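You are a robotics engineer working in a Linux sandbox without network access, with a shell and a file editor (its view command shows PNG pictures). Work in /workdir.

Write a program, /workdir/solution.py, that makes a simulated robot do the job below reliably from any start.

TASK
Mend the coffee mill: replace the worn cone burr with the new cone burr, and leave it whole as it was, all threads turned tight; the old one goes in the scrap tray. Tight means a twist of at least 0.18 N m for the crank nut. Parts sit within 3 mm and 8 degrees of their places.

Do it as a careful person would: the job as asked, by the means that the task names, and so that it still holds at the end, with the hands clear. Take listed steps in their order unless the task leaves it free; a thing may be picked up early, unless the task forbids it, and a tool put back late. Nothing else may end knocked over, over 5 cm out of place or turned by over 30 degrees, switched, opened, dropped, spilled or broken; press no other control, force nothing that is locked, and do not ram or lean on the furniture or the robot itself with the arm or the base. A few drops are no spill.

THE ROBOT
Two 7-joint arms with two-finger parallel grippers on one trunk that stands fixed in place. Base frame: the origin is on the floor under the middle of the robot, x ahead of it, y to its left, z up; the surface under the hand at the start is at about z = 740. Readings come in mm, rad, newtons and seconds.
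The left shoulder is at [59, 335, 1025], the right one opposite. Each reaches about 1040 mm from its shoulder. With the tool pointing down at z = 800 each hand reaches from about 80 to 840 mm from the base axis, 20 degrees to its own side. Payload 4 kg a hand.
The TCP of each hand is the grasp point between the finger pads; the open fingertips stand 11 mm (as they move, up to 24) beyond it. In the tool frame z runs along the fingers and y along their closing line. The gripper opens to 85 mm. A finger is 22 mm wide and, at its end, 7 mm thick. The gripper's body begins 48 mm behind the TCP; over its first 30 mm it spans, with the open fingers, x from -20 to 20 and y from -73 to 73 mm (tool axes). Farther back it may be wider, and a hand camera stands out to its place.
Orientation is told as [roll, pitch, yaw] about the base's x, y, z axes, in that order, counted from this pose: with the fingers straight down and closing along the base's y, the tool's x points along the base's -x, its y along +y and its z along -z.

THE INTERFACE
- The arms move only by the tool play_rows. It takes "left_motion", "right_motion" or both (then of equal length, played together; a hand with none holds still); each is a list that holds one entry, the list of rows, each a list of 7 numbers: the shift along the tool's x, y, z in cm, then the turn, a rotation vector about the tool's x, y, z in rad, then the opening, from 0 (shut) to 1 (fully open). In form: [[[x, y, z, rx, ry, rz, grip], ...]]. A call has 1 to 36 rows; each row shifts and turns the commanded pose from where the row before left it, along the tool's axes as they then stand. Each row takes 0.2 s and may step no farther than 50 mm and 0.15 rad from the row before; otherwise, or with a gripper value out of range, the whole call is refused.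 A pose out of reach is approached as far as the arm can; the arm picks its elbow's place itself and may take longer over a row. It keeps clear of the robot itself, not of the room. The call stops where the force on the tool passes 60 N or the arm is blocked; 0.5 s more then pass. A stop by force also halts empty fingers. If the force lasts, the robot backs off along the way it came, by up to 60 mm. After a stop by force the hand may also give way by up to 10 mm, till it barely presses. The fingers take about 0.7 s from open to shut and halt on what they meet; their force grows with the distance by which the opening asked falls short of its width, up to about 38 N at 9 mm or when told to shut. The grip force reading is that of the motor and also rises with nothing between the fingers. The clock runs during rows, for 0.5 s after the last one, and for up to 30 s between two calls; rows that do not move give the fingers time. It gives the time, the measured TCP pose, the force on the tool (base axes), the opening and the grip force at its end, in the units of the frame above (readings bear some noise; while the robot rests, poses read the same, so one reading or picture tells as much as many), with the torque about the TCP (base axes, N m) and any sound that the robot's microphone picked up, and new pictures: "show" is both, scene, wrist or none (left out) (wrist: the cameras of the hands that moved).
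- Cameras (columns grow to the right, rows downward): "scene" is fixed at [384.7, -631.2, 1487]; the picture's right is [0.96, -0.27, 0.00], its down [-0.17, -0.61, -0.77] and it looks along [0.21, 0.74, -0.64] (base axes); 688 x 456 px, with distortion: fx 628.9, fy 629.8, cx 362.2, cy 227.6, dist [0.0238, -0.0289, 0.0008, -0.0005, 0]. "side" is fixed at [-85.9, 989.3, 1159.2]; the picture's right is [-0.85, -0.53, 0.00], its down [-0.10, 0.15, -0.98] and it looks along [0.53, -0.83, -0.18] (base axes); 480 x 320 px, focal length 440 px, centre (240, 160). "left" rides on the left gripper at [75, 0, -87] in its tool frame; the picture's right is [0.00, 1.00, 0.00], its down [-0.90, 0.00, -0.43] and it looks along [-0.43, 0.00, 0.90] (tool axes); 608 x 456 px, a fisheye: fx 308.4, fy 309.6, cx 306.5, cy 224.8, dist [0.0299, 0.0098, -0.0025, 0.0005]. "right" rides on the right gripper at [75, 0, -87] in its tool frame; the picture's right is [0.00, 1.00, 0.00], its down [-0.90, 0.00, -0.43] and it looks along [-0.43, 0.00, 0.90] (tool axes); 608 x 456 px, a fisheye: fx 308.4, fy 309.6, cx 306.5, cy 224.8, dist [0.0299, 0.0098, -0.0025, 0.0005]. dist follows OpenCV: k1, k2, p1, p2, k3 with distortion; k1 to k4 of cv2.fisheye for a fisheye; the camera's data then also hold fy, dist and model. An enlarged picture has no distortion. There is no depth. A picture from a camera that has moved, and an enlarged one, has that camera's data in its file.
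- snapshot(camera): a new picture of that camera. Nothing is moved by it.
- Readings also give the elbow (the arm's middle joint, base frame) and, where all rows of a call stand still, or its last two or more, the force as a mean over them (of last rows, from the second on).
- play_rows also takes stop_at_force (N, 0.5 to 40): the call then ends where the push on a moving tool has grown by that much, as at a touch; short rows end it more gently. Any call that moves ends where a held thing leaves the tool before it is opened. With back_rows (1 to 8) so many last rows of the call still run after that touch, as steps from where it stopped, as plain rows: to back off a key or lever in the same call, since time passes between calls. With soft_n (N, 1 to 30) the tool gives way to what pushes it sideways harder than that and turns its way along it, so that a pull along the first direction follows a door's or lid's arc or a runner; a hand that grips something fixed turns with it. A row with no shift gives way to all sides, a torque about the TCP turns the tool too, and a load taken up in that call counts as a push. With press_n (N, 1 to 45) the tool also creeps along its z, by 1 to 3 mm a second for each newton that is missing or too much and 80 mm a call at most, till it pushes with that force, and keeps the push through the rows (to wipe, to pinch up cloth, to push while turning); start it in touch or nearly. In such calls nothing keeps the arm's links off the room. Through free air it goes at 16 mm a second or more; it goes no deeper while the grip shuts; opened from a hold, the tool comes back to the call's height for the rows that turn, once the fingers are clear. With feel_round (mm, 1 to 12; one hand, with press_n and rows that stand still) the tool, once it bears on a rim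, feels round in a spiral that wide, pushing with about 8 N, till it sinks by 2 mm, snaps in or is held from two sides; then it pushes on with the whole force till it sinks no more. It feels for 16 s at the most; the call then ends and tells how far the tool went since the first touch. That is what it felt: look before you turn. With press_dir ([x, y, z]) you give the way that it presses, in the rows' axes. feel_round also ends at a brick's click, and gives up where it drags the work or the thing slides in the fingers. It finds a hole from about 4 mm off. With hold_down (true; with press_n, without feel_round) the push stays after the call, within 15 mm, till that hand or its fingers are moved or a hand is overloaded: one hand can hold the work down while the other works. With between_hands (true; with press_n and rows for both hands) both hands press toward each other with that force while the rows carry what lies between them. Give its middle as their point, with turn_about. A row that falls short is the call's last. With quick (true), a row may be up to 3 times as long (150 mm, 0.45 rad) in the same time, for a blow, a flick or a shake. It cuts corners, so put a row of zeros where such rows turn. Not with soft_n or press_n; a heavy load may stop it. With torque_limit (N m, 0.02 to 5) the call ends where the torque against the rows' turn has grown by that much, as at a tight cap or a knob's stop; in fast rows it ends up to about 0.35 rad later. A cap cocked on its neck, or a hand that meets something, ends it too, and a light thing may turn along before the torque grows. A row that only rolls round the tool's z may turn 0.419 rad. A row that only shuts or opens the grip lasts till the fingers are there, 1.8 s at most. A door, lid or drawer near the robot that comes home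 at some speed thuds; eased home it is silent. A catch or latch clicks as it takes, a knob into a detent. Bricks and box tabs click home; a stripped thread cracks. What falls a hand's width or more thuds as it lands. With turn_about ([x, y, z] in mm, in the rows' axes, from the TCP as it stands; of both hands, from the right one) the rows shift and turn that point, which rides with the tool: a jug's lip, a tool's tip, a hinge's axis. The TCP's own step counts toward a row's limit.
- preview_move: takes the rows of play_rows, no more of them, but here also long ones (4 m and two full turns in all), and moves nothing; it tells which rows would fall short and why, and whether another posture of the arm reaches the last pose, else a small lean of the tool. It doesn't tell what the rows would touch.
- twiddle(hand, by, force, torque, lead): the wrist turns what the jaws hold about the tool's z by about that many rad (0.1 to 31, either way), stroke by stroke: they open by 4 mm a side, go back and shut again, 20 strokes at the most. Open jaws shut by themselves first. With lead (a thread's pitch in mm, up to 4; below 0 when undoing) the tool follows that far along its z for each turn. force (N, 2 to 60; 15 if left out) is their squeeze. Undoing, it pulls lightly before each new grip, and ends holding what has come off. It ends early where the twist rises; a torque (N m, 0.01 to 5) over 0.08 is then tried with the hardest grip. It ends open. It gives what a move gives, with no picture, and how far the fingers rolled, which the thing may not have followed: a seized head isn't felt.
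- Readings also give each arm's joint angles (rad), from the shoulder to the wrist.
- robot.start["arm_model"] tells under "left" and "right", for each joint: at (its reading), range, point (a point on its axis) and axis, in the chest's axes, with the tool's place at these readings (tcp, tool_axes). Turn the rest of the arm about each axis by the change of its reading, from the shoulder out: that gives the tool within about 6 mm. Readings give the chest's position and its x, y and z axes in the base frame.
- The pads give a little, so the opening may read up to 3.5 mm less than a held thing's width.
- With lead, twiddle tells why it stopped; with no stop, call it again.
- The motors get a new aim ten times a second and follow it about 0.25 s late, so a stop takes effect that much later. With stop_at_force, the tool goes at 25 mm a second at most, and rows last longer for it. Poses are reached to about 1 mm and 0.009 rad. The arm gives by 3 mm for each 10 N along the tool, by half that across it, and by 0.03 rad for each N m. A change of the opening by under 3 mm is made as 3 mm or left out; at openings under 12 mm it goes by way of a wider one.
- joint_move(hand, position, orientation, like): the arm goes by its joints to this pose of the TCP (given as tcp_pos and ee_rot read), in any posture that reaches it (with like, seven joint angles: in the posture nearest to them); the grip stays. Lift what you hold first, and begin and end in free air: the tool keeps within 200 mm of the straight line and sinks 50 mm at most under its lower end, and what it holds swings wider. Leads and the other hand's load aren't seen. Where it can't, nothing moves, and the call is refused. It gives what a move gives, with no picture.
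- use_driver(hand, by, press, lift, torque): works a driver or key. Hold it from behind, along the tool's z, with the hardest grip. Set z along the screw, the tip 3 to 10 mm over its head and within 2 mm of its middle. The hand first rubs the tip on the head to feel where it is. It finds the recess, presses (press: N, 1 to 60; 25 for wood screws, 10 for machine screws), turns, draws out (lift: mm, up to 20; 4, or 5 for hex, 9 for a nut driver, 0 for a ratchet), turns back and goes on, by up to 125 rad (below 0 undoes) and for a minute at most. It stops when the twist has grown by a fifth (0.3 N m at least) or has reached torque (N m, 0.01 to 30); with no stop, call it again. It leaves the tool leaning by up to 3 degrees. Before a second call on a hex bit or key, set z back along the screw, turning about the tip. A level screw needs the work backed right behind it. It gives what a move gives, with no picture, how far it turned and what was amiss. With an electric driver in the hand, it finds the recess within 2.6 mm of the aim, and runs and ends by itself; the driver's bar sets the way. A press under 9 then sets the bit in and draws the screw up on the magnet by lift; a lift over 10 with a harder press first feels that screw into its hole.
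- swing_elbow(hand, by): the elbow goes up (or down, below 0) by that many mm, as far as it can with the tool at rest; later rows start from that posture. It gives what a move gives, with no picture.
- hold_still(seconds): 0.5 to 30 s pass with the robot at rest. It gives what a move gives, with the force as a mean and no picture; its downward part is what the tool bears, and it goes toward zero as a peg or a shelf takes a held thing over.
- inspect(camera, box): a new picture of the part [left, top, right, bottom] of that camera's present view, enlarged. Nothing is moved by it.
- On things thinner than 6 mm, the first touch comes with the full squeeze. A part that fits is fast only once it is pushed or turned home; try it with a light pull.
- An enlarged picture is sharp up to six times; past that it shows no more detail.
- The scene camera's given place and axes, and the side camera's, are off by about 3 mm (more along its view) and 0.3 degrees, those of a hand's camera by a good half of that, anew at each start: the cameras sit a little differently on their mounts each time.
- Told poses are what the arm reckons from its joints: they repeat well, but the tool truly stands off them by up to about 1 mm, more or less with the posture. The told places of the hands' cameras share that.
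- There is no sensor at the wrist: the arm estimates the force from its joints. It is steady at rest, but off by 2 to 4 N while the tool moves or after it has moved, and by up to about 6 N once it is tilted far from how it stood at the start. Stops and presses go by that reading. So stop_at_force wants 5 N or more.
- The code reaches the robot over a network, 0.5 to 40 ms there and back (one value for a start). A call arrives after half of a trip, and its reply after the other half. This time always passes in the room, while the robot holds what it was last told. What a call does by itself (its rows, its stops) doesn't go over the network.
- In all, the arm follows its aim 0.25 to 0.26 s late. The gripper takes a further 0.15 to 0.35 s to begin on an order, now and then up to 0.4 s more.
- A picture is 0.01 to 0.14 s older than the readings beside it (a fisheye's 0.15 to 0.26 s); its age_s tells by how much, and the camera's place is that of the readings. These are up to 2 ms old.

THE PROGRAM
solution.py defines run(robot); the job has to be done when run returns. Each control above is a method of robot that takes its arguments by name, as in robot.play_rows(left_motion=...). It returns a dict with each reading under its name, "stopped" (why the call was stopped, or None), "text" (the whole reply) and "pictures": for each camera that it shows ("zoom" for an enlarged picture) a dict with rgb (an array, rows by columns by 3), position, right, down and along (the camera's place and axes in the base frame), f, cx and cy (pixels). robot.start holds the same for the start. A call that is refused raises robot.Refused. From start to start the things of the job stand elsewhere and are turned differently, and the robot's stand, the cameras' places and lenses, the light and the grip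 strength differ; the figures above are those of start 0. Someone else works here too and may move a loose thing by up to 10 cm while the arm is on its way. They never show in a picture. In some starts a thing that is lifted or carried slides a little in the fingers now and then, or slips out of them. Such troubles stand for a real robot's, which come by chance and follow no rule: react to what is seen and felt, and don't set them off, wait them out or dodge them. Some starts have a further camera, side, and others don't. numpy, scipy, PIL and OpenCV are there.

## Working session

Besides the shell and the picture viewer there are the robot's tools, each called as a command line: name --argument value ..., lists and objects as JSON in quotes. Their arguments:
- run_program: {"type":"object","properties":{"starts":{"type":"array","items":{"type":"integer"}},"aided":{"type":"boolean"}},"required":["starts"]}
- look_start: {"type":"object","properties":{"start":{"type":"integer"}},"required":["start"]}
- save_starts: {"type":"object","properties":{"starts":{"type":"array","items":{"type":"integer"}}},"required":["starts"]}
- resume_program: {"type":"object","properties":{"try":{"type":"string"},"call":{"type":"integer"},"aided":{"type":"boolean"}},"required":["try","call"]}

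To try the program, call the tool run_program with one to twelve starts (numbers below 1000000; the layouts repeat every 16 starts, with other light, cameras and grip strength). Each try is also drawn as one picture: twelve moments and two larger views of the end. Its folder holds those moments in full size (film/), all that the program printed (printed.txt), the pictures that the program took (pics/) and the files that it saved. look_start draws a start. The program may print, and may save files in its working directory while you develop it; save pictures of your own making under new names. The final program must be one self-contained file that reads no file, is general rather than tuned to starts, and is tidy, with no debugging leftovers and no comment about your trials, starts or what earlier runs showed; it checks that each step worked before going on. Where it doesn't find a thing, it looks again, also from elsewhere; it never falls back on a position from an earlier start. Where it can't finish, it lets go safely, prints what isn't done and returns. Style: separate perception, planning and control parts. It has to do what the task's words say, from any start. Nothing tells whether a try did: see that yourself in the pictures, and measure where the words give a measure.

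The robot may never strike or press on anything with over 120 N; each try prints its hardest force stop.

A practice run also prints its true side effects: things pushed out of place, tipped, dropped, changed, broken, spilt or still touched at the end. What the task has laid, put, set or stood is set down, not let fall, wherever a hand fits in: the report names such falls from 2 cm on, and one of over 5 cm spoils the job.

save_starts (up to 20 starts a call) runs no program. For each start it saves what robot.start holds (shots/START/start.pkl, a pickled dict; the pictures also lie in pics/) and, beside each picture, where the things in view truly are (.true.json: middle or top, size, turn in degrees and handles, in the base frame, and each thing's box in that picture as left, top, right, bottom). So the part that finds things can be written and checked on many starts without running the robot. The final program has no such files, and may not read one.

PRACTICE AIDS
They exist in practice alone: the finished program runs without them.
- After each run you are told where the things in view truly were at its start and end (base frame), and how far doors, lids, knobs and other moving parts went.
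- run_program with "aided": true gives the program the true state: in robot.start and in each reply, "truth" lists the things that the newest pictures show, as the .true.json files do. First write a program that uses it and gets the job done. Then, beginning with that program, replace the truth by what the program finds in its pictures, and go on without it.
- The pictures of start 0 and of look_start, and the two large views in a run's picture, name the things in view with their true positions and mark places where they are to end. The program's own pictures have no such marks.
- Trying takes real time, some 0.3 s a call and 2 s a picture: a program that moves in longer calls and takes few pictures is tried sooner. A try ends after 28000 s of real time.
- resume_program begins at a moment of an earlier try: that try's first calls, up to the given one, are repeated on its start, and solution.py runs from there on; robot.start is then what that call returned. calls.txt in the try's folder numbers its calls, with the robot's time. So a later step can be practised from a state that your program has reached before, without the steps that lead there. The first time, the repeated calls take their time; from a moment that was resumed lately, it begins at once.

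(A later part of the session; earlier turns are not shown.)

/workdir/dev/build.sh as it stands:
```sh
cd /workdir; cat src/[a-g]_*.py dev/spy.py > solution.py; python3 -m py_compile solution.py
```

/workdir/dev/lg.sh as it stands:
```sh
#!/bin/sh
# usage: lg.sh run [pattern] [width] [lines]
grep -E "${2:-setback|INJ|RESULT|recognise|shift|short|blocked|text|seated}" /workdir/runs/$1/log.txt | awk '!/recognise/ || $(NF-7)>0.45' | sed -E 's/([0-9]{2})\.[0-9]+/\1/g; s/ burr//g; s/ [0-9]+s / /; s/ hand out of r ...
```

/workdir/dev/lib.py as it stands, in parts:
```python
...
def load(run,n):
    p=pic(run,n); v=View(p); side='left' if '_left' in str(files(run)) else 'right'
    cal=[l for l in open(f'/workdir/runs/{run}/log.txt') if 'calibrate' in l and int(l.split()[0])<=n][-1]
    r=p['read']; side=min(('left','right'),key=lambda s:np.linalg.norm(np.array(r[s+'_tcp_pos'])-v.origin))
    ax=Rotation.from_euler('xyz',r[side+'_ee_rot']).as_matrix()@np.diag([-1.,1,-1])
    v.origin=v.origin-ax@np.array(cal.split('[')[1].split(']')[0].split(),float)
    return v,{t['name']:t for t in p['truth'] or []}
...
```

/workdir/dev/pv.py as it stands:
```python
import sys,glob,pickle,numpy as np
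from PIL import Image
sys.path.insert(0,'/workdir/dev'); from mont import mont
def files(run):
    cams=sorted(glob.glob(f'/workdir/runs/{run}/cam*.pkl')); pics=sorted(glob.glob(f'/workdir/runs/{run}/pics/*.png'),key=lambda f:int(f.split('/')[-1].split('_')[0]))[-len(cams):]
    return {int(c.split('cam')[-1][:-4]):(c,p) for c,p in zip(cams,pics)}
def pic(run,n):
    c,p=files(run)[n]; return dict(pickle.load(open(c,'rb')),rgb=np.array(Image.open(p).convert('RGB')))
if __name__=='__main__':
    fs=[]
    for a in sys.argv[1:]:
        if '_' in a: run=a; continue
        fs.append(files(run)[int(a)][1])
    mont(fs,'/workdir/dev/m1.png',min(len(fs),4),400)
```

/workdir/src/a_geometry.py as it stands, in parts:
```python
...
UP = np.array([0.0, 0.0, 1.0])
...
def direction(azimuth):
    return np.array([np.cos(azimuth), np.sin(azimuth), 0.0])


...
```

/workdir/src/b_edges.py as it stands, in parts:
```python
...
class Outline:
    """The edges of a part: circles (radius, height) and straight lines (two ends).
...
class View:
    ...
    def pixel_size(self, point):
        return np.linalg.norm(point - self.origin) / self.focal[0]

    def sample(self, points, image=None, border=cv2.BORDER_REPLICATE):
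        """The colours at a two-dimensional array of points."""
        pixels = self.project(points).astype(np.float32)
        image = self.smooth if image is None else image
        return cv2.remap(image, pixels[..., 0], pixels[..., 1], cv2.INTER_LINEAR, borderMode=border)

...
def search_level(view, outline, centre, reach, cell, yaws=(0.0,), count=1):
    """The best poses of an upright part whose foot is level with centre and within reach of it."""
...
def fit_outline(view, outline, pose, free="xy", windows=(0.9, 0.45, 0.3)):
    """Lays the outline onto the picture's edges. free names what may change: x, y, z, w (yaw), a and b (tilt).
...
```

```bash
cd /workdir; python3 dev/pv.py 030_start0 117 40 113; cat dev/lib.py; sh dev/lg.sh 030_start0
```

```text
import glob,sys,os
sys.path.insert(0,'/workdir/dev')
exec(''.join(open(f).read() for f in sorted(glob.glob('/workdir/src/[a-g]_*.py'))))
from pv import pic,files
from PIL import Image
def note(*a): pass
NAMES={NUT:'crank nut',CRANK:'mill crank',HOPPER:'mill hopper',RING:'ring burr',WORN:'worn cone burr',NEW:'cone burr'}
def load(run,n):
    p=pic(run,n); v=View(p); side='left' if '_left' in str(files(run)) else 'right'
    cal=[l for l in open(f'/workdir/runs/{run}/log.txt') if 'calibrate' in l and int(l.split()[0])<=n][-1]
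    r=p['read']; side=min(('left','right'),key=lambda s:np.linalg.norm(np.array(r[s+'_tcp_pos'])-v.origin))
    ax=Rotation.from_euler('xyz',r[side+'_ee_rot']).as_matrix()@np.diag([-1.,1,-1])
    v.origin=v.origin-ax@np.array(cal.split('[')[1].split(']')[0].split(),float)
    return v,{t['name']:t for t in p['truth'] or []}
def overlay(v,part,pose,size=330):
    c=pose.place(part.middle); cell=part.radius*3.2/size; n=size//2
    im=np.uint8(v.plan(c,n,cell)); sk=sketch(v,part,pose,c,n,cell)[...,0]
    e=cv2.Canny(np.uint8(sk*4),50,100)>0; im[e]=(0,255,255); return im
def sheet(ims,cols=4,path='/workdir/dev/m1.png'):
    h,w=ims[0].shape[:2]; out=np.zeros((h*((len(ims)-1)//cols+1),w*min(cols,len(ims)),3),np.uint8)
    for i,im in enumerate(ims): out[i//cols*h:i//cols*h+h,i%cols*w:i%cols*w+w]=im
    Image.fromarray(out).save(path)
16 shift ring left [552 -134 773] [-0.77 0.66 0.00] False 0.01  <T 555 -137 z740 y-92 t0>
36 rec ring [396 -196 739] 0.00 180 0.81 1.11  <T 397 -197 z740 y175 t0>
37 rec ring [396 -196 739] 0.00 180 0.82 1.11  <T 397 -197 z740 y175 t0>
40 rec ring [397 -196 739] 0.00 180 0.87 1.11  <T 397 -197 z740 y175 t0>
42 shift ring left [398 -186 770] [-1.71 1.00 -0.00] True 76  <T 397 -197 z740 y175 t0>
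62 rec ring [357 89 739] 236 90 0.72 1.15  <T 359 89 z734 y-124 t90>
65 rec ring [359 89 739] 236 90 0.78 1.13  <T 359 89 z734 y-124 t90>
67 shift ring left [353 93 778] [-0.58 0.00 -0.00] False 768  <T 359 89 z734 y-124 t90>
87 rec ring [529 -134 739] 44 90 0.60 1.13  <T 530 -136 z735 y-137 t90>
90 rec ring [529 -135 739] 224 90 0.75 1.13  <T 530 -136 z735 y-137 t90>
92 shift ring left [517 -123 778] [-0.79 1.00 0.00] True 0.01  <T 530 -136 z735 y-137 t90>
113 rec ring [360 95 739] 0.00 180 0.76 1.08  <T 361 93 z740 y-136 t180>
114 rec ring [360 94 739] 0.00 180 0.76 1.08  <T 361 93 z740 y-136 t180>
117 rec ring [362 93 739] 0.00 180 0.80 1.07  <T 361 93 z740 y-136 t180>
119 shift ring left [363 92 773] [-0.57 -0.60 0.00] True 1.26  <T 361 93 z740 y-136 t180>
139 rec ring [552 -134 739] 212 90 0.69 1.13  <T 552 -136 z733 y-148 t90>
142 rec ring [552 -135 739] 32 90 0.75 1.12  <T 552 -136 z733 y-148 t90>
144 shift ring right [556 -141 778] [2.13 0.00 0.00] False 1076  <T 552 -136 z733 y-148 t90>
172 rec ring [432 -222 739] 340 90 0.68 1.13  <T 432 -224 z737 y159 t90>
175 rec ring [432 -224 739] 340 90 0.77 1.12  <T 432 -224 z737 y159 t90>
177 shift ring right [426 -240 778] [1.24 1.00 -0.00] True 116  <T 432 -224 z737 y159 t90>
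197 RESULT ring True 6  <T 326 -280 z740 y93 t0>
199 shift crank nut left [569 -53 771] [-0.57 0.33 0.00] False 0.77  <T 567 -52 z740 y-77 t0>
219 rec crank nut [374 81 739] 0.00 0.00 0.72 1.47  <T 375 80 z740 y-44 t0>
224 rec crank nut [375 80 739] 0.00 0.00 0.74 1.51  <T 375 80 z740 y-44 t0>
229 RESULT crank nut True 1  <T 375 80 z740 y-44 t0>
```

View /workdir/dev/m1.png

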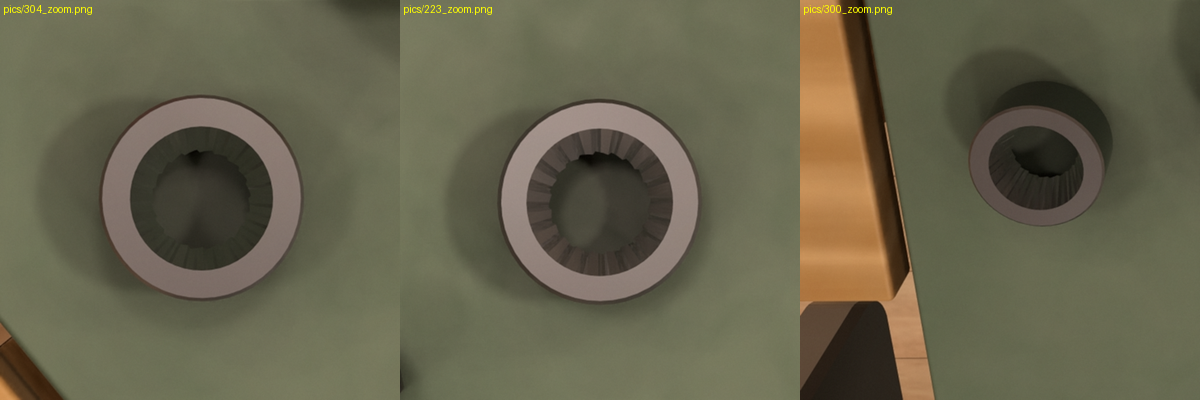

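```bash
cd /workdir; sh dev/build.sh; cat > dev/t2.py <<'E'
from lib import *
def radial(v,foot,z,rs):
    ang=np.linspace(0,2*np.pi,180,endpoint=False)
    pts=foot+UP*z+np.array([direction(a) for a in ang])[:,None]*rs[None,:,None]
    return v.sample(pts)
for run,n in [('030_start0',k) for k in (36,37,40,113,114,117)]:
    v,T=load(run,n); t=T['ring burr']
    foot=np.array([*t['centre'][:2],739.2])
    o=Outline([(27.08,28)])
    p=search_level(v,o,foot,6,0.25)[0]
    p=fit_outline(v,Outline([(27.08,28),(28.08,27.2)]),p,'xyz',(0.45,0.3))
    rs=np.arange(10,30,0.05); prof=radial(v,p.foot,28,rs)
    g=np.linalg.norm(np.gradient(prof,axis=1),axis=-1).mean(0)
    pk=[(round(rs[i],2),round(float(g[i]),2)) for i in range(1,len(rs)-1) if g[i]>g[i-1] and g[i]>=g[i+1] and g[i]>0.25*g.max()]
    print(n,t.get('tilt'),p.foot.round(1),round(p.quality,2),round(v.pixel_size(foot),2),pk)
E
cd dev; python3 t2.py
```

```text
36 0 [ 394.6 -197.8  735.7] 0.68 0.34 [(np.float64(20.05), 7.25), (np.float64(27.0), 7.11)]
37 0 [ 394.4 -197.9  735.5] 0.7 0.35 [(np.float64(20.05), 7.29), (np.float64(27.05), 7.29)]
40 0 [ 396.6 -197.8  737.7] 0.93 0.2 [(np.float64(20.1), 11.28), (np.float64(27.0), 12.06), (np.float64(28.05), 3.23)]
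113 180 [360.2  94.1 739.8] 0.83 0.29 [(np.float64(19.5), 4.31), (np.float64(27.0), 1.89), (np.float64(27.8), 1.19), (np.float64(27.9), 1.19), (np.float64(28.3), 1.13)]
114 180 [360.4  93.9 740.3] 0.84 0.3 [(np.float64(19.45), 4.12), (np.float64(26.95), 1.81), (np.float64(27.85), 1.17), (np.float64(28.05), 1.13), (np.float64(28.2), 1.13), (np.float64(28.35), 1.11)]
117 180 [361.6  92.9 739.3] 0.99 0.2 [(np.float64(19.5), 11.19), (np.float64(27.1), 9.18), (np.float64(28.0), 2.95)]
```

run_program --starts '[1,6]' --aided true

```text
start 1: the program ran to its end; ended at 1374 s after 795 calls; force stops 0; side effects: none; picture: runs/031_start1/film.png
truly, at the start (base frame, mm): coffee mill middle [678.0, -29.0, 822.0], turned -145.0 degrees; cone burr middle [514.0, -56.0, 760.0], turned 49.0 degrees; ring burr middle [678.0, -29.0, 820.0], turned -145.0 degrees; mill hopper middle [678.0, -29.0, 855.0], turned -145.0 degrees; mill crank middle [644.0, -54.0, 903.0], turned -145.0 degrees; crank nut middle [678.0, -29.0, 903.0], turned -145.0 degrees; worn cone burr middle [678.0, -29.0, 826.0], turned -145.0 degrees; scrap tray top [516.0, 54.0, 744.0], turned -90.0 degrees; valve needle middle [611.0, 231.0, 798.0], turned -90.0 degrees; upper post middle [611.0, 278.0, 811.0], turned -90.0 degrees; tower shelf middle [421.0, 324.0, 760.0], turned -90.0 degrees; dome nut middle [341.0, 284.0, 749.0], turned -90.0 degrees; upper post middle [611.0, 324.0, 811.0], turned -90.0 degrees; tower shelf middle [511.0, 324.0, 760.0], turned -90.0 degrees; shelf rest middle [466.0, 324.0, 747.0], turned -90.0 degrees; scrap tray middle [516.0, 54.0, 750.0], turned -90.0 degrees
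truly, at the end (base frame, mm): coffee mill middle [678.0, -29.0, 822.0], turned -145.0 degrees; cone burr middle [678.0, -29.0, 826.0], turned 47.0 degrees; ring burr middle [679.0, -29.0, 820.0], turned -148.0 degrees; mill hopper middle [678.0, -29.0, 855.0], turned -143.0 degrees; mill crank middle [362.0, -111.0, 753.0], turned -180.0 degrees; crank nut middle [470.0, -111.0, 749.0], turned -143.0 degrees; worn cone burr middle [519.0, 55.0, 764.0], turned -130.0 degrees; scrap tray top [516.0, 54.0, 744.0], turned -90.0 degrees; scrap tray middle [516.0, 54.0, 750.0], turned -90.0 degrees; valve needle middle [611.0, 231.0, 798.0], turned -90.0 degrees; spacer ring middle [621.0, -221.0, 744.0], turned -90.0 degrees; piston seal middle [531.0, -221.0, 744.0], turned -90.0 degrees; piston middle [716.0, -221.0, 804.0], turned -90.0 degrees; upper post middle [611.0, 278.0, 811.0], turned -90.0 degrees; mill leaflet middle [896.0, -75.0, 873.0], turned -91.0 degrees; dome nut middle [341.0, 364.0, 749.0], turned -90.0 degrees
Could not withdraw the hand: a pose was not reached
Not done: the crank is not fitted properly; the crank nut is not fitted properly

start 6: the program ran to its end; ended at 931 s after 305 calls; force stops 0; side effects: none; picture: runs/031_start6/film.png
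truly, at the start (base frame, mm): coffee mill middle [676.0, 17.0, 822.0], turned -86.0 degrees; cone burr middle [444.0, -36.0, 760.0], turned -92.0 degrees; ring burr middle [676.0, 17.0, 820.0], turned -86.0 degrees; mill hopper middle [676.0, 17.0, 855.0], turned -86.0 degrees; mill crank middle [679.0, -25.0, 903.0], turned -86.0 degrees; crank nut middle [676.0, 17.0, 903.0], turned -86.0 degrees; worn cone burr middle [676.0, 17.0, 826.0], turned -86.0 degrees; scrap tray top [516.0, 54.0, 744.0], turned -90.0 degrees; valve needle middle [611.0, 231.0, 798.0], turned -90.0 degrees; tower shelf middle [421.0, 324.0, 760.0], turned -90.0 degrees; upper post middle [611.0, 278.0, 811.0], turned -90.0 degrees; dome nut middle [341.0, 284.0, 749.0], turned -90.0 degrees; tower shelf middle [511.0, 324.0, 760.0], turned -90.0 degrees; upper post middle [611.0, 324.0, 811.0], turned -90.0 degrees; shelf rest middle [466.0, 324.0, 747.0], turned -90.0 degrees; lower post middle [611.0, 370.0, 818.0], turned -90.0 degrees
truly, at the end (base frame, mm): coffee mill middle [676.0, 17.0, 822.0], turned -86.0 degrees; cone burr middle [676.0, 17.0, 826.0], turned -76.0 degrees; ring burr middle [676.0, 17.0, 820.0], turned -80.0 degrees; mill hopper middle [676.0, 17.0, 855.0], turned -86.0 degrees; mill crank middle [676.0, -24.0, 903.0], turned -89.0 degrees; crank nut middle [676.0, 17.0, 903.0], turned -108.0 degrees; worn cone burr middle [518.0, 54.0, 764.0], turned -90.0 degrees; scrap tray top [516.0, 54.0, 744.0], turned -90.0 degrees; scrap tray middle [516.0, 54.0, 750.0], turned -90.0 degrees; valve needle middle [611.0, 231.0, 798.0], turned -90.0 degrees; piston seal middle [531.0, -221.0, 744.0], turned -90.0 degrees; upper post middle [611.0, 278.0, 811.0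], turned -90.0 degrees; spacer ring middle [621.0, -221.0, 744.0], turned -90.0 degrees; piston middle [716.0, -221.0, 804.0], turned -90.0 degrees; upper post middle [611.0, 324.0, 811.0], turned -90.0 degrees; spare group head middle [606.0, -486.0, 819.0], turned -90.0 degrees
The mill is mended.
```

```bash
cd /workdir; sh dev/lg.sh 031_start1 'STEP|setback|RESULT|recognise|shift|short|blocked|text|seated' 200 70; echo; sh dev/lg.sh 031_start6 'STEP|setback|RESULT|recognise|shift|short|blocked|text|seated' 200 40
```

```text
29 STEP new cone retrieve  <T 514 -56 z740 y49 t0>
36 rec new cone [514 -56 739] 0.00 0.00 0.65 0.99  <T 514 -56 z740 y49 t0>
43 rec new cone [514 -56 739] 0.00 0.00 0.67 0.98  <T 514 -56 z740 y49 t0>
46 STEP crank nut take_off  <T 678 -29 z894 y-145 t0>
100 STEP crank take_off  <T 643 -55 z871 y-145 t9>
123 STEP hopper take_off  <T 678 -29 z826 y-145 t0>
144 STEP ring take_off  <T 678 -29 z806 y-145 t0>
163 STEP worn cone take_off  <T 678 -29 z806 y-145 t0>
187 STEP new cone put_on  <T 514 -56 z740 y49 t0>
206 STEP ring put_on  <T 613 105 z740 y-136 t0>
225 STEP hopper put_on  <T 566 -123 z740 y-171 t0>
247 seated hopper 0.92  <T 678 -29 z826 y-143 t0>
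247 STEP crank put_on  <T 376 -2 z740 y-26 t0>
260 setback crank the crank has shifted in the fingers  <T 628 -37 z923 y-140 t3>
265 text stopped in row 12 (right hand): the held thing left the tool; the commanded pose is now the measured one 
271 STEP crank retrieve  <T 331 -235 z734 y-69 t77>
278 rec crank [339 -230 739] 284 76 0.73 1.05  <T 331 -235 z734 y-69 t77>
279 rec crank [338 -230 739] 284 76 0.72 1.06  <T 331 -235 z734 y-69 t77>
282 rec crank [330 -234 739] 288 76 0.74 1.12  <T 331 -235 z734 y-69 t77>
284 shift crank left [335 -274 771] [0.33 0.00 0.00] False 880  <T 331 -235 z734 y-69 t77>
301 STEP crank retrieve  <T 331 -235 z734 y-69 t77>
307 short [480 0.00 1059] [101 -17 -47] right: row 6 (row 6: joint 1 at its end (1 is at the shoulder); short by 21 mm and 0.07 rad) [3.06 -0.94 1.63 1.37 1.24 1.46 -1.05] 
308 short [480 0.00 1059] [100 -17 -45] right: row 1 (row 1: joint 1 at its end (1 is at the shoulder); short by 6.0 mm and 0.017 rad) [3.06 -0.94 1.64 1.37 1.24 1.46 -1.06] 
308 setback crank a pose was not reached  <T 362 -111 z734 y-180 t77>
312 STEP crank retrieve  <T 362 -111 z734 y-180 t77>
317 short [480 0.00 1059] [102 -19 -45] right: row 6 (row 6: joint 1 at its end (1 is at the shoulder); short by 21 mm and 0.07 rad) [3.05 -0.91 1.68 1.38 1.20 1.42 -1.04] 
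318 short [480 0.00 1059] [101 -20 -44] right: row 1 (row 1: joint 1 at its end (1 is at the shoulder); short by 6.0 mm and 0.017 rad) [3.06 -0.92 1.66 1.37 1.22 1.45 -1.06] 
318 setback crank a pose was not reached  <T 362 -111 z734 y-180 t77>
322 STEP crank retrieve  <T 362 -111 z734 y-180 t77>
327 short [480 0.00 1059] [101 -18 -45] right: row 6 (row 6: joint 1 at its end (1 is at the shoulder); short by 21 mm and 0.07 rad) [3.06 -0.92 1.66 1.37 1.22 1.44 -1.05] 
328 short [480 0.00 1059] [100 -18 -45] right: row 1 (row 1: joint 1 at its end (1 is at the shoulder); short by 6.0 mm and 0.017 rad) [3.06 -0.92 1.66 1.37 1.22 1.44 -1.06] 
328 setback crank a pose was not reached  <T 362 -111 z734 y-180 t77>
332 STEP crank retrieve  <T 362 -111 z734 y-180 t77>
337 short [480 0.00 1059] [102 -18 -46] right: row 6 (row 6: joint 1 at its end (1 is at the shoulder); short by 21 mm and 0.07 rad) [3.06 -0.92 1.67 1.37 1.22 1.44 -1.05] 
338 short [480 0.00 1059] [98 -18 -45] right: row 1 (row 1: joint 1 at its end (1 is at the shoulder); short by 4.0 mm and 0.017 rad) [3.06 -0.94 1.64 1.37 1.23 1.47 -1.07] 
338 setback crank a pose was not reached  <T 362 -111 z734 y-180 t77>
342 STEP crank retrieve  <T 362 -111 z734 y-180 t77>
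347 short [480 0.00 1059] [99 -18 -45] right: row 6 (row 6: joint 1 at its end (1 is at the shoulder); short by 18 mm and 0.07 rad) [3.06 -0.96 1.59 1.36 1.26 1.50 -1.07] 
348 short [480 0.00 1059] [97 -18 -44] right: row 1 (row 1: joint 1 at its end (1 is at the shoulder); short by 6.0 mm and 0.017 rad) [3.06 -0.96 1.59 1.36 1.26 1.51 -1.08] 
348 setback crank a pose was not reached  <T 362 -111 z734 y-180 t77>
352 STEP crank retrieve  <T 362 -111 z734 y-180 t77>
357 short [480 0.00 1059] [100 -17 -45] right: row 6 (row 6: joint 1 at its end (1 is at the shoulder); short by 20 mm and 0.07 rad) [3.06 -0.97 1.58 1.38 1.28 1.50 -1.08] 
358 short [480 0.00 1059] [97 -18 -44] right: row 1 (row 1: joint 1 at its end (1 is at the shoulder); short by 4.0 mm and 0.017 rad) [3.06 -0.94 1.62 1.37 1.24 1.49 -1.07] 
358 setback crank a pose was not reached  <T 362 -111 z734 y-180 t77>
362 STEP crank retrieve  <T 362 -111 z734 y-180 t77>
367 short [480 0.00 1059] [98 -18 -46] right: row 6 (row 6: joint 1 at its end (1 is at the shoulder); short by 18 mm and 0.07 rad) [3.06 -0.94 1.63 1.37 1.23 1.47 -1.06] 
368 short [480 0.00 1059] [97 -18 -44] right: row 1 (row 1: joint 1 at its end (1 is at the shoulder); short by 6.0 mm and 0.017 rad) [3.06 -0.93 1.65 1.37 1.22 1.46 -1.06] 
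368 setback crank a pose was not reached  <T 362 -111 z734 y-180 t77>
372 STEP crank retrieve  <T 362 -111 z734 y-180 t77>
377 short [480 0.00 1059] [102 -18 -46] right: row 6 (row 6: joint 1 at its end (1 is at the shoulder); short by 21 mm and 0.07 rad) [3.06 -0.92 1.67 1.37 1.22 1.43 -1.05] 
378 short [480 0.00 1059] [101 -18 -45] right: row 1 (row 1: joint 1 at its end (1 is at the shoulder); short by 6.0 mm and 0.017 rad) [3.06 -0.94 1.63 1.36 1.24 1.48 -1.06] 
378 setback crank a pose was not reached  <T 362 -111 z734 y-180 t77>
382 STEP crank retrieve  <T 362 -111 z734 y-180 t77>
387 short [480 0.00 1059] [99 -17 -45] right: row 6 (row 6: joint 1 at its end (1 is at the shoulder); short by 19 mm and 0.07 rad) [3.06 -0.96 1.60 1.37 1.26 1.49 -1.06] 
388 short [480 0.00 1059] [99 -17 -45] right: row 1 (row 1: joint 1 at its end (1 is at the shoulder); short by 7.0 mm and 0.017 rad) [3.06 -0.94 1.62 1.37 1.24 1.47 -1.06] 
388 setback crank a pose was not reached  <T 362 -111 z734 y-180 t77>
392 STEP crank retrieve  <T 362 -111 z734 y-180 t77>
397 short [480 0.00 1059] [96 -18 -44] right: row 6 (row 6: joint 1 at its end (1 is at the shoulder); short by 15 mm and 0.052 rad) [3.06 -0.96 1.58 1.36 1.26 1.51 -1.07] 
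398 short [480 0.00 1059] [95 -18 -43] right: row 1 (row 1: joint 1 at its end (1 is at the shoulder); short by 6.0 mm and 0.017 rad) [3.06 -0.96 1.59 1.36 1.26 1.51 -1.08] 
398 setback crank a pose was not reached  <T 362 -111 z734 y-180 t77>
402 STEP crank retrieve  <T 362 -111 z734 y-180 t77>
407 short [480 0.00 1059] [101 -18 -46] right: row 6 (row 6: joint 1 at its end (1 is at the shoulder); short by 21 mm and 0.07 rad) [3.06 -0.97 1.58 1.37 1.29 1.50 -1.08] 
408 short [480 0.00 1059] [100 -18 -45] right: row 1 (row 1: joint 1 at its end (1 is at the shoulder); short by 6.0 mm and 0.017 rad) [3.06 -0.97 1.58 1.36 1.28 1.51 -1.08] 
408 setback crank a pose was not reached  <T 362 -111 z734 y-180 t77>
412 STEP crank retrieve  <T 362 -111 z734 y-180 t77>
417 short [480 0.00 1059] [101 -17 -46] right: row 6 (row 6: joint 1 at its end (1 is at the shoulder); short by 20 mm and 0.07 rad) [3.06 -0.96 1.61 1.36 1.26 1.49 -1.06] 
418 short [480 0.00 1059] [100 -18 -45] right: row 1 (row 1: joint 1 at its end (1 is at the shoulder); short by 7.0 mm and 0.017 rad) [3.06 -0.97 1.58 1.36 1.28 1.51 -1.08] 
418 setback crank a pose was not reached  <T 362 -111 z734 y-180 t77>
422 STEP crank retrieve  <T 362 -111 z734 y-180 t77>
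427 short [480 0.00 1059] [102 -18 -45] right: row 6 (row 6: joint 1 at its end (1 is at the shoulder); short by 21 mm and 0.07 rad) [3.06 -0.98 1.56 1.37 1.30 1.52 -1.08] 
Could not withdraw the hand: a pose was not reached
Not done: the crank is not fitted properly; the crank nut is not fitted properly

23 STEP new cone retrieve  <T 444 -36 z740 y-92 t0>
30 rec new cone [445 -35 739] 0.00 0.00 0.64 0.90  <T 444 -36 z740 y-92 t0>
33 rec new cone [444 -36 739] 0.00 0.00 0.65 0.90  <T 444 -36 z740 y-92 t0>
40 rec new cone [444 -35 739] 0.00 0.00 0.67 0.90  <T 444 -36 z740 y-92 t0>
43 STEP crank nut take_off  <T 676 17 z894 y-86 t0>
92 STEP crank take_off  <T 679 -26 z871 y-86 t9>
115 STEP hopper take_off  <T 676 17 z826 y-86 t0>
136 STEP ring take_off  <T 676 17 z806 y-86 t0>
155 STEP worn cone take_off  <T 676 17 z806 y-86 t0>
179 STEP new cone put_on  <T 444 -36 z740 y-92 t0>
198 STEP ring put_on  <T 613 -136 z740 y-81 t0>
218 STEP hopper put_on  <T 410 -256 z740 y-108 t0>
242 seated hopper -1.10  <T 676 17 z826 y-86 t0>
242 STEP crank put_on  <T 384 -136 z740 y-160 t0>
267 STEP crank nut put_on  <T 553 -75 z740 y-92 t0>
303 seated crank -3.18  <T 676 -24 z884 y-89 t0>
The mill is mended.
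```

```bash
cd /workdir; awk '$1>=247 && $1<=307' runs/031_start1/log.txt | cut -c1-200; grep -E "^(25[5-9]|26[0-9]|28[4-9]|29[0-9]|30[0-7])\b" runs/031_start1/calls.txt | cut -c1-120 | head -5; python3 dev/pv.py 031_start1 $(ls runs/031_start1/cam*.pkl | sed 's/.*cam//; s/.pkl//' | awk '$1>=257 && $1<=271' | head -4)
```

```text
247 699s mill [679.09 -30.39 739.73] 35.33 0.95 0.63  <T 678 -29 z740 y-145 t0>
247 699s turn hopper 36.54 0.79 0.38  <T 678 -29 z826 y-143 t0>
247 699s seated hopper 0.92  <T 678 -29 z826 y-143 t0>
247 699s STEP crank put_on  <T 376 -2 z740 y-26 t0>
249 703s pick crank 1.13 1199.36  <T 376 -2 z740 y-26 t0>
252 709s measure crank [339.08 15.96 739.93] 0.79 0.98 1.13  <T 376 -2 z740 y-26 t0>
253 709s turn crank 334.70 0.50 0.26  <T 376 -2 z740 y-26 t0>
256 716s grip crank 25.60 34.90 [0.34 0.08 -0.06]  <T 376 -2 z740 y-26 t0>
259 725s shaft [679.15 -29.71 739.93] 0.82 0.66  <T 678 -29 z740 y-145 t0>
260 725s measure crank [658.22 -11.75 928.10] 0.59 0.35 1.16  <T 628 -37 z923 y-140 t3>
260 725s setback crank the crank has shifted in the fingers  <T 628 -37 z923 y-140 t3>
263 730s parking crank [398.00 -196.00 739.93] 1.20 -0.00 342.18  <T 472 40 z1014 y-91 t40>
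265 738s text stopped in row 12 (right hand): the held thing left the tool; the commanded pose is now the measured one 
271 751s mill [678.99 -29.96 740.73] 35.41 0.95 0.67  <T 678 -29 z740 y-145 t0>
271 751s STEP crank retrieve  <T 331 -235 z734 y-69 t77>
273 753s mill [678.94 -29.99 740.35] 35.39 0.94 0.64  <T 678 -29 z740 y-145 t0>
274 753s recognise crank [678.94 -29.99 814.93] [647.14 21.25 814.93] 188.50 -76.78 0.34 0.98  <T 331 -235 z734 y-69 t77>
275 753s recognise crank [678.94 -29.99 865.93] [638.31 -60.02 865.93] 140.37 0.00 0.38 0.99  <T 331 -235 z734 y-69 t77>
278 759s recognise crank [338.00 -280.00 739.93] [339.77 -230.53 739.93] 284.76 76.78 0.73 1.05  <T 331 -235 z734 y-69 t77>
279 759s recognise crank [328.00 -206.00 739.93] [338.60 -230.73 739.93] 284.76 76.78 0.72 1.06  <T 331 -235 z734 y-69 t77>
279 759s cover crank [0.56 0.59]  <T 331 -235 z734 y-69 t77>
282 766s recognise crank [339.77 -230.53 739.93] [330.93 -234.07 739.93] 288.77 76.78 0.74 1.12  <T 331 -235 z734 y-69 t77>
284 771s shift crank left [335.51 -274.76 771.07] [0.33 0.00 0.00] False 880.99  <T 331 -235 z734 y-69 t77>
291 794s grip crank 25.60 35.00 [0.29 -0.14 -0.47]  <T 331 -235 z734 y-69 t77>
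293 799s parking crank [362.00 -112.00 739.93] -1.60 1.34 162.06  <T 331 -235 z734 y-69 t77>
296 811s lowered crank 0.60 [-1.80 1.80 -0.20]  <T 331 -235 z734 y-69 t77>
301 826s STEP crank retrieve  <T 331 -235 z734 y-69 t77>
304 833s mill [679.10 -30.43 739.22] 35.41 0.94 0.60  <T 678 -29 z740 y-145 t0>
305 833s recognise crank [679.10 -30.43 814.93] [647.30 20.80 814.93] 188.50 -76.78 0.36 0.98  <T 362 -111 z734 y-180 t77>
306 833s recognise crank [679.10 -30.43 865.93] [689.70 -55.17 865.93] 216.58 76.78 0.32 1.38  <T 362 -111 z734 y-180 t77>
307 838s short [480.00 0.00 1059.93] [101.70 -17.70 -47.13] right hand out of reach, approached as far as the arm can: row 6 (row 6: joint 1 at its end (1 is at the shoulder); short by 21.0 mm and 0.0
255 714.9 s play_rows
256 716.5 s play_rows
257 719.0 s play_rows
258 725.2 s play_rows
259 725.2 s inspect
```

View /workdir/dev/m1.png

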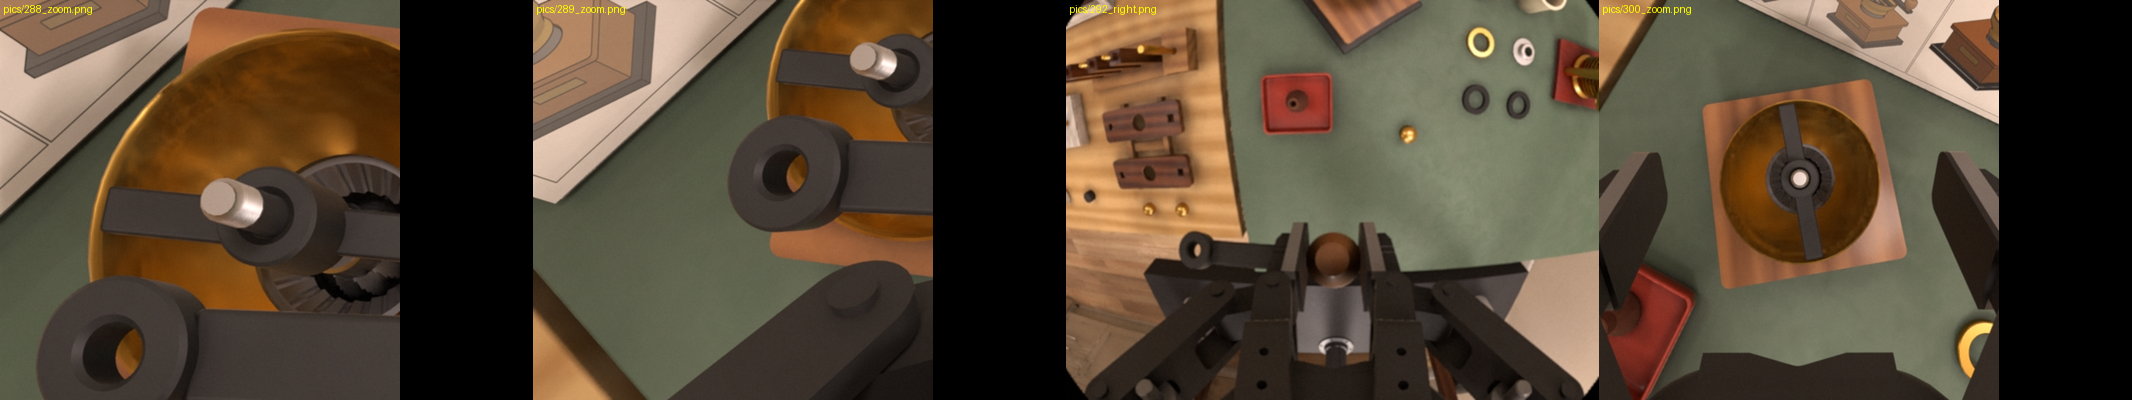

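```bash
cd /workdir; cat > dev/joints.py <<'E'
import sys,glob,pickle,numpy as np
run=sys.argv[1]; lo,hi=int(sys.argv[2]),int(sys.argv[3]); last=None
for f in sorted(glob.glob(f'/workdir/runs/{run}/cam*.pkl')):
    n=int(f.split('cam')[-1][:-4])
    if lo<=n<=hi:
        r=pickle.load(open(f,'rb'))['read']
        s=' | '.join(f"{np.round(r[h+'_tcp_pos']).astype(int)} {np.round(r[h+'_joint angles'],1)}" for h in sys.argv[4:])
        if s!=last: print(n,s)
        last=s
E
python3 dev/joints.py 031_start1 1 306 right | awk 'NR%3==1 || $1>245' | cut -c1-100; python3 - <<'E'
import pickle
s=pickle.load(open('/workdir/shots/1/start.pkl','rb'))
for h in('left','right'): print(h,s['arm_model'][h]['range'],s[h+'_joint angles'])
E
```

```text
4 [ 330 -500 1120] [-1.6  0.6 -1.9  1.6  0.6  1.7  2.9]
17 [ 480   -1 1060] [ 0.5  0.6 -0.2  1.1  0.1  1.5 -0.7]
23 [ 481  130 1060] [ 0.9  0.6 -0.1  1.   0.4  1.4 -1. ]
32 [674 -34 970] [ 0.3  0.6 -0.3  1.6  0.4  0.4 -0.3]
46 [ 480    0 1060] [ 0.6  0.6 -0.2  1.1  0.1  1.5 -0.7]
94 [664 -37 975] [ 0.4  1.  -0.   0.4  0.   1.7  0. ]
106 [673 -33 971] [ 0.4  0.6 -0.1  1.6  0.1  0.3 -0.1]
122 [412 -23 821] [ 0.   0.7 -0.5  2.3  0.5 -0.3  0.3]
131 [674 -33 961] [ 0.1  0.6 -0.5  1.6  0.8  0.4 -0.6]
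147 [ 480    0 1060] [ 0.5  0.6 -0.3  1.1  0.1  1.5 -0.8]
157 [675 -33 948] [ 0.3  0.6 -0.3  1.6  0.4  0.3 -0.4]
168 [ 480    0 1060] [ 0.6  0.6 -0.2  1.1  0.1  1.5 -0.7]
178 [673 -32 968] [ 0.3  0.6 -0.2  1.6  0.3  0.4 -0.3]
189 [ 480    0 1060] [ 0.6  0.6 -0.1  1.1  0.1  1.5 -0.7]
206 [673 -34 971] [ 0.3  0.6 -0.2  1.6  0.3  0.4 -0.3]
217 [631 -54 949] [ 0.3  0.5 -0.2  1.8  0.4  0.2 -0.4]
230 [ 561 -124  840] [ 1.2  0.8  0.9  2.1  1.  -0.2 -1.7]
247 [674 -33 971] [ 0.2  0.6 -0.4  1.6  0.5  0.4 -0.4]
249 [ 480    0 1060] [ 0.5  0.6 -0.3  1.1  0.2  1.5 -0.8]
252 [337  10 841] [ 0.3  0.6 -0.6  2.4 -0.1 -0.4  0.5]
259 [595 -60 965] [ 1.2  0.8  0.8  1.2  0.1  1.1 -1.5]
263 [ 480    0 1060] [ 0.8  0.6  0.4  1.1 -0.2  1.5 -0.5]
271 [674 -32 970] [ 0.9  0.6  0.7  1.6 -0.9  0.5  0.7]
277 [ 480    0 1060] [ 1.1  0.7  1.   1.1 -0.6  1.6 -0.3]
282 [ 270 -256  990] [ 1.6 -0.3  0.9  2.2  0.3  1.2 -0.4]
284 [ 479    0 1061] [ 1.2  0.7  1.1  1.1 -0.6  1.7 -0.2]
304 [673 -33 970] [ 3.1 -0.7  2.3  1.6  1.   0.5 -0.7]
left [[-3.05433, 3.05433], [-2.19911, 2.19911], [-3.05433, 3.05433], [0.03491, 2.53073], [-3.05433, 3.05433], [-2.04204, 2.04204], [-3.05433, 3.05433]] [-0.056, 0.246, -0.597, 1.431, 0.136, 1.504, 2.606]
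right [[-3.05433, 3.05433], [-2.19911, 2.19911], [-3.05433, 3.05433], [0.03491, 2.53073], [-3.05433, 3.05433], [-2.04204, 2.04204], [-3.05433, 3.05433]] [-0.11, 0.204, -0.607, 1.283, 0.117, 1.689, 2.669]
```

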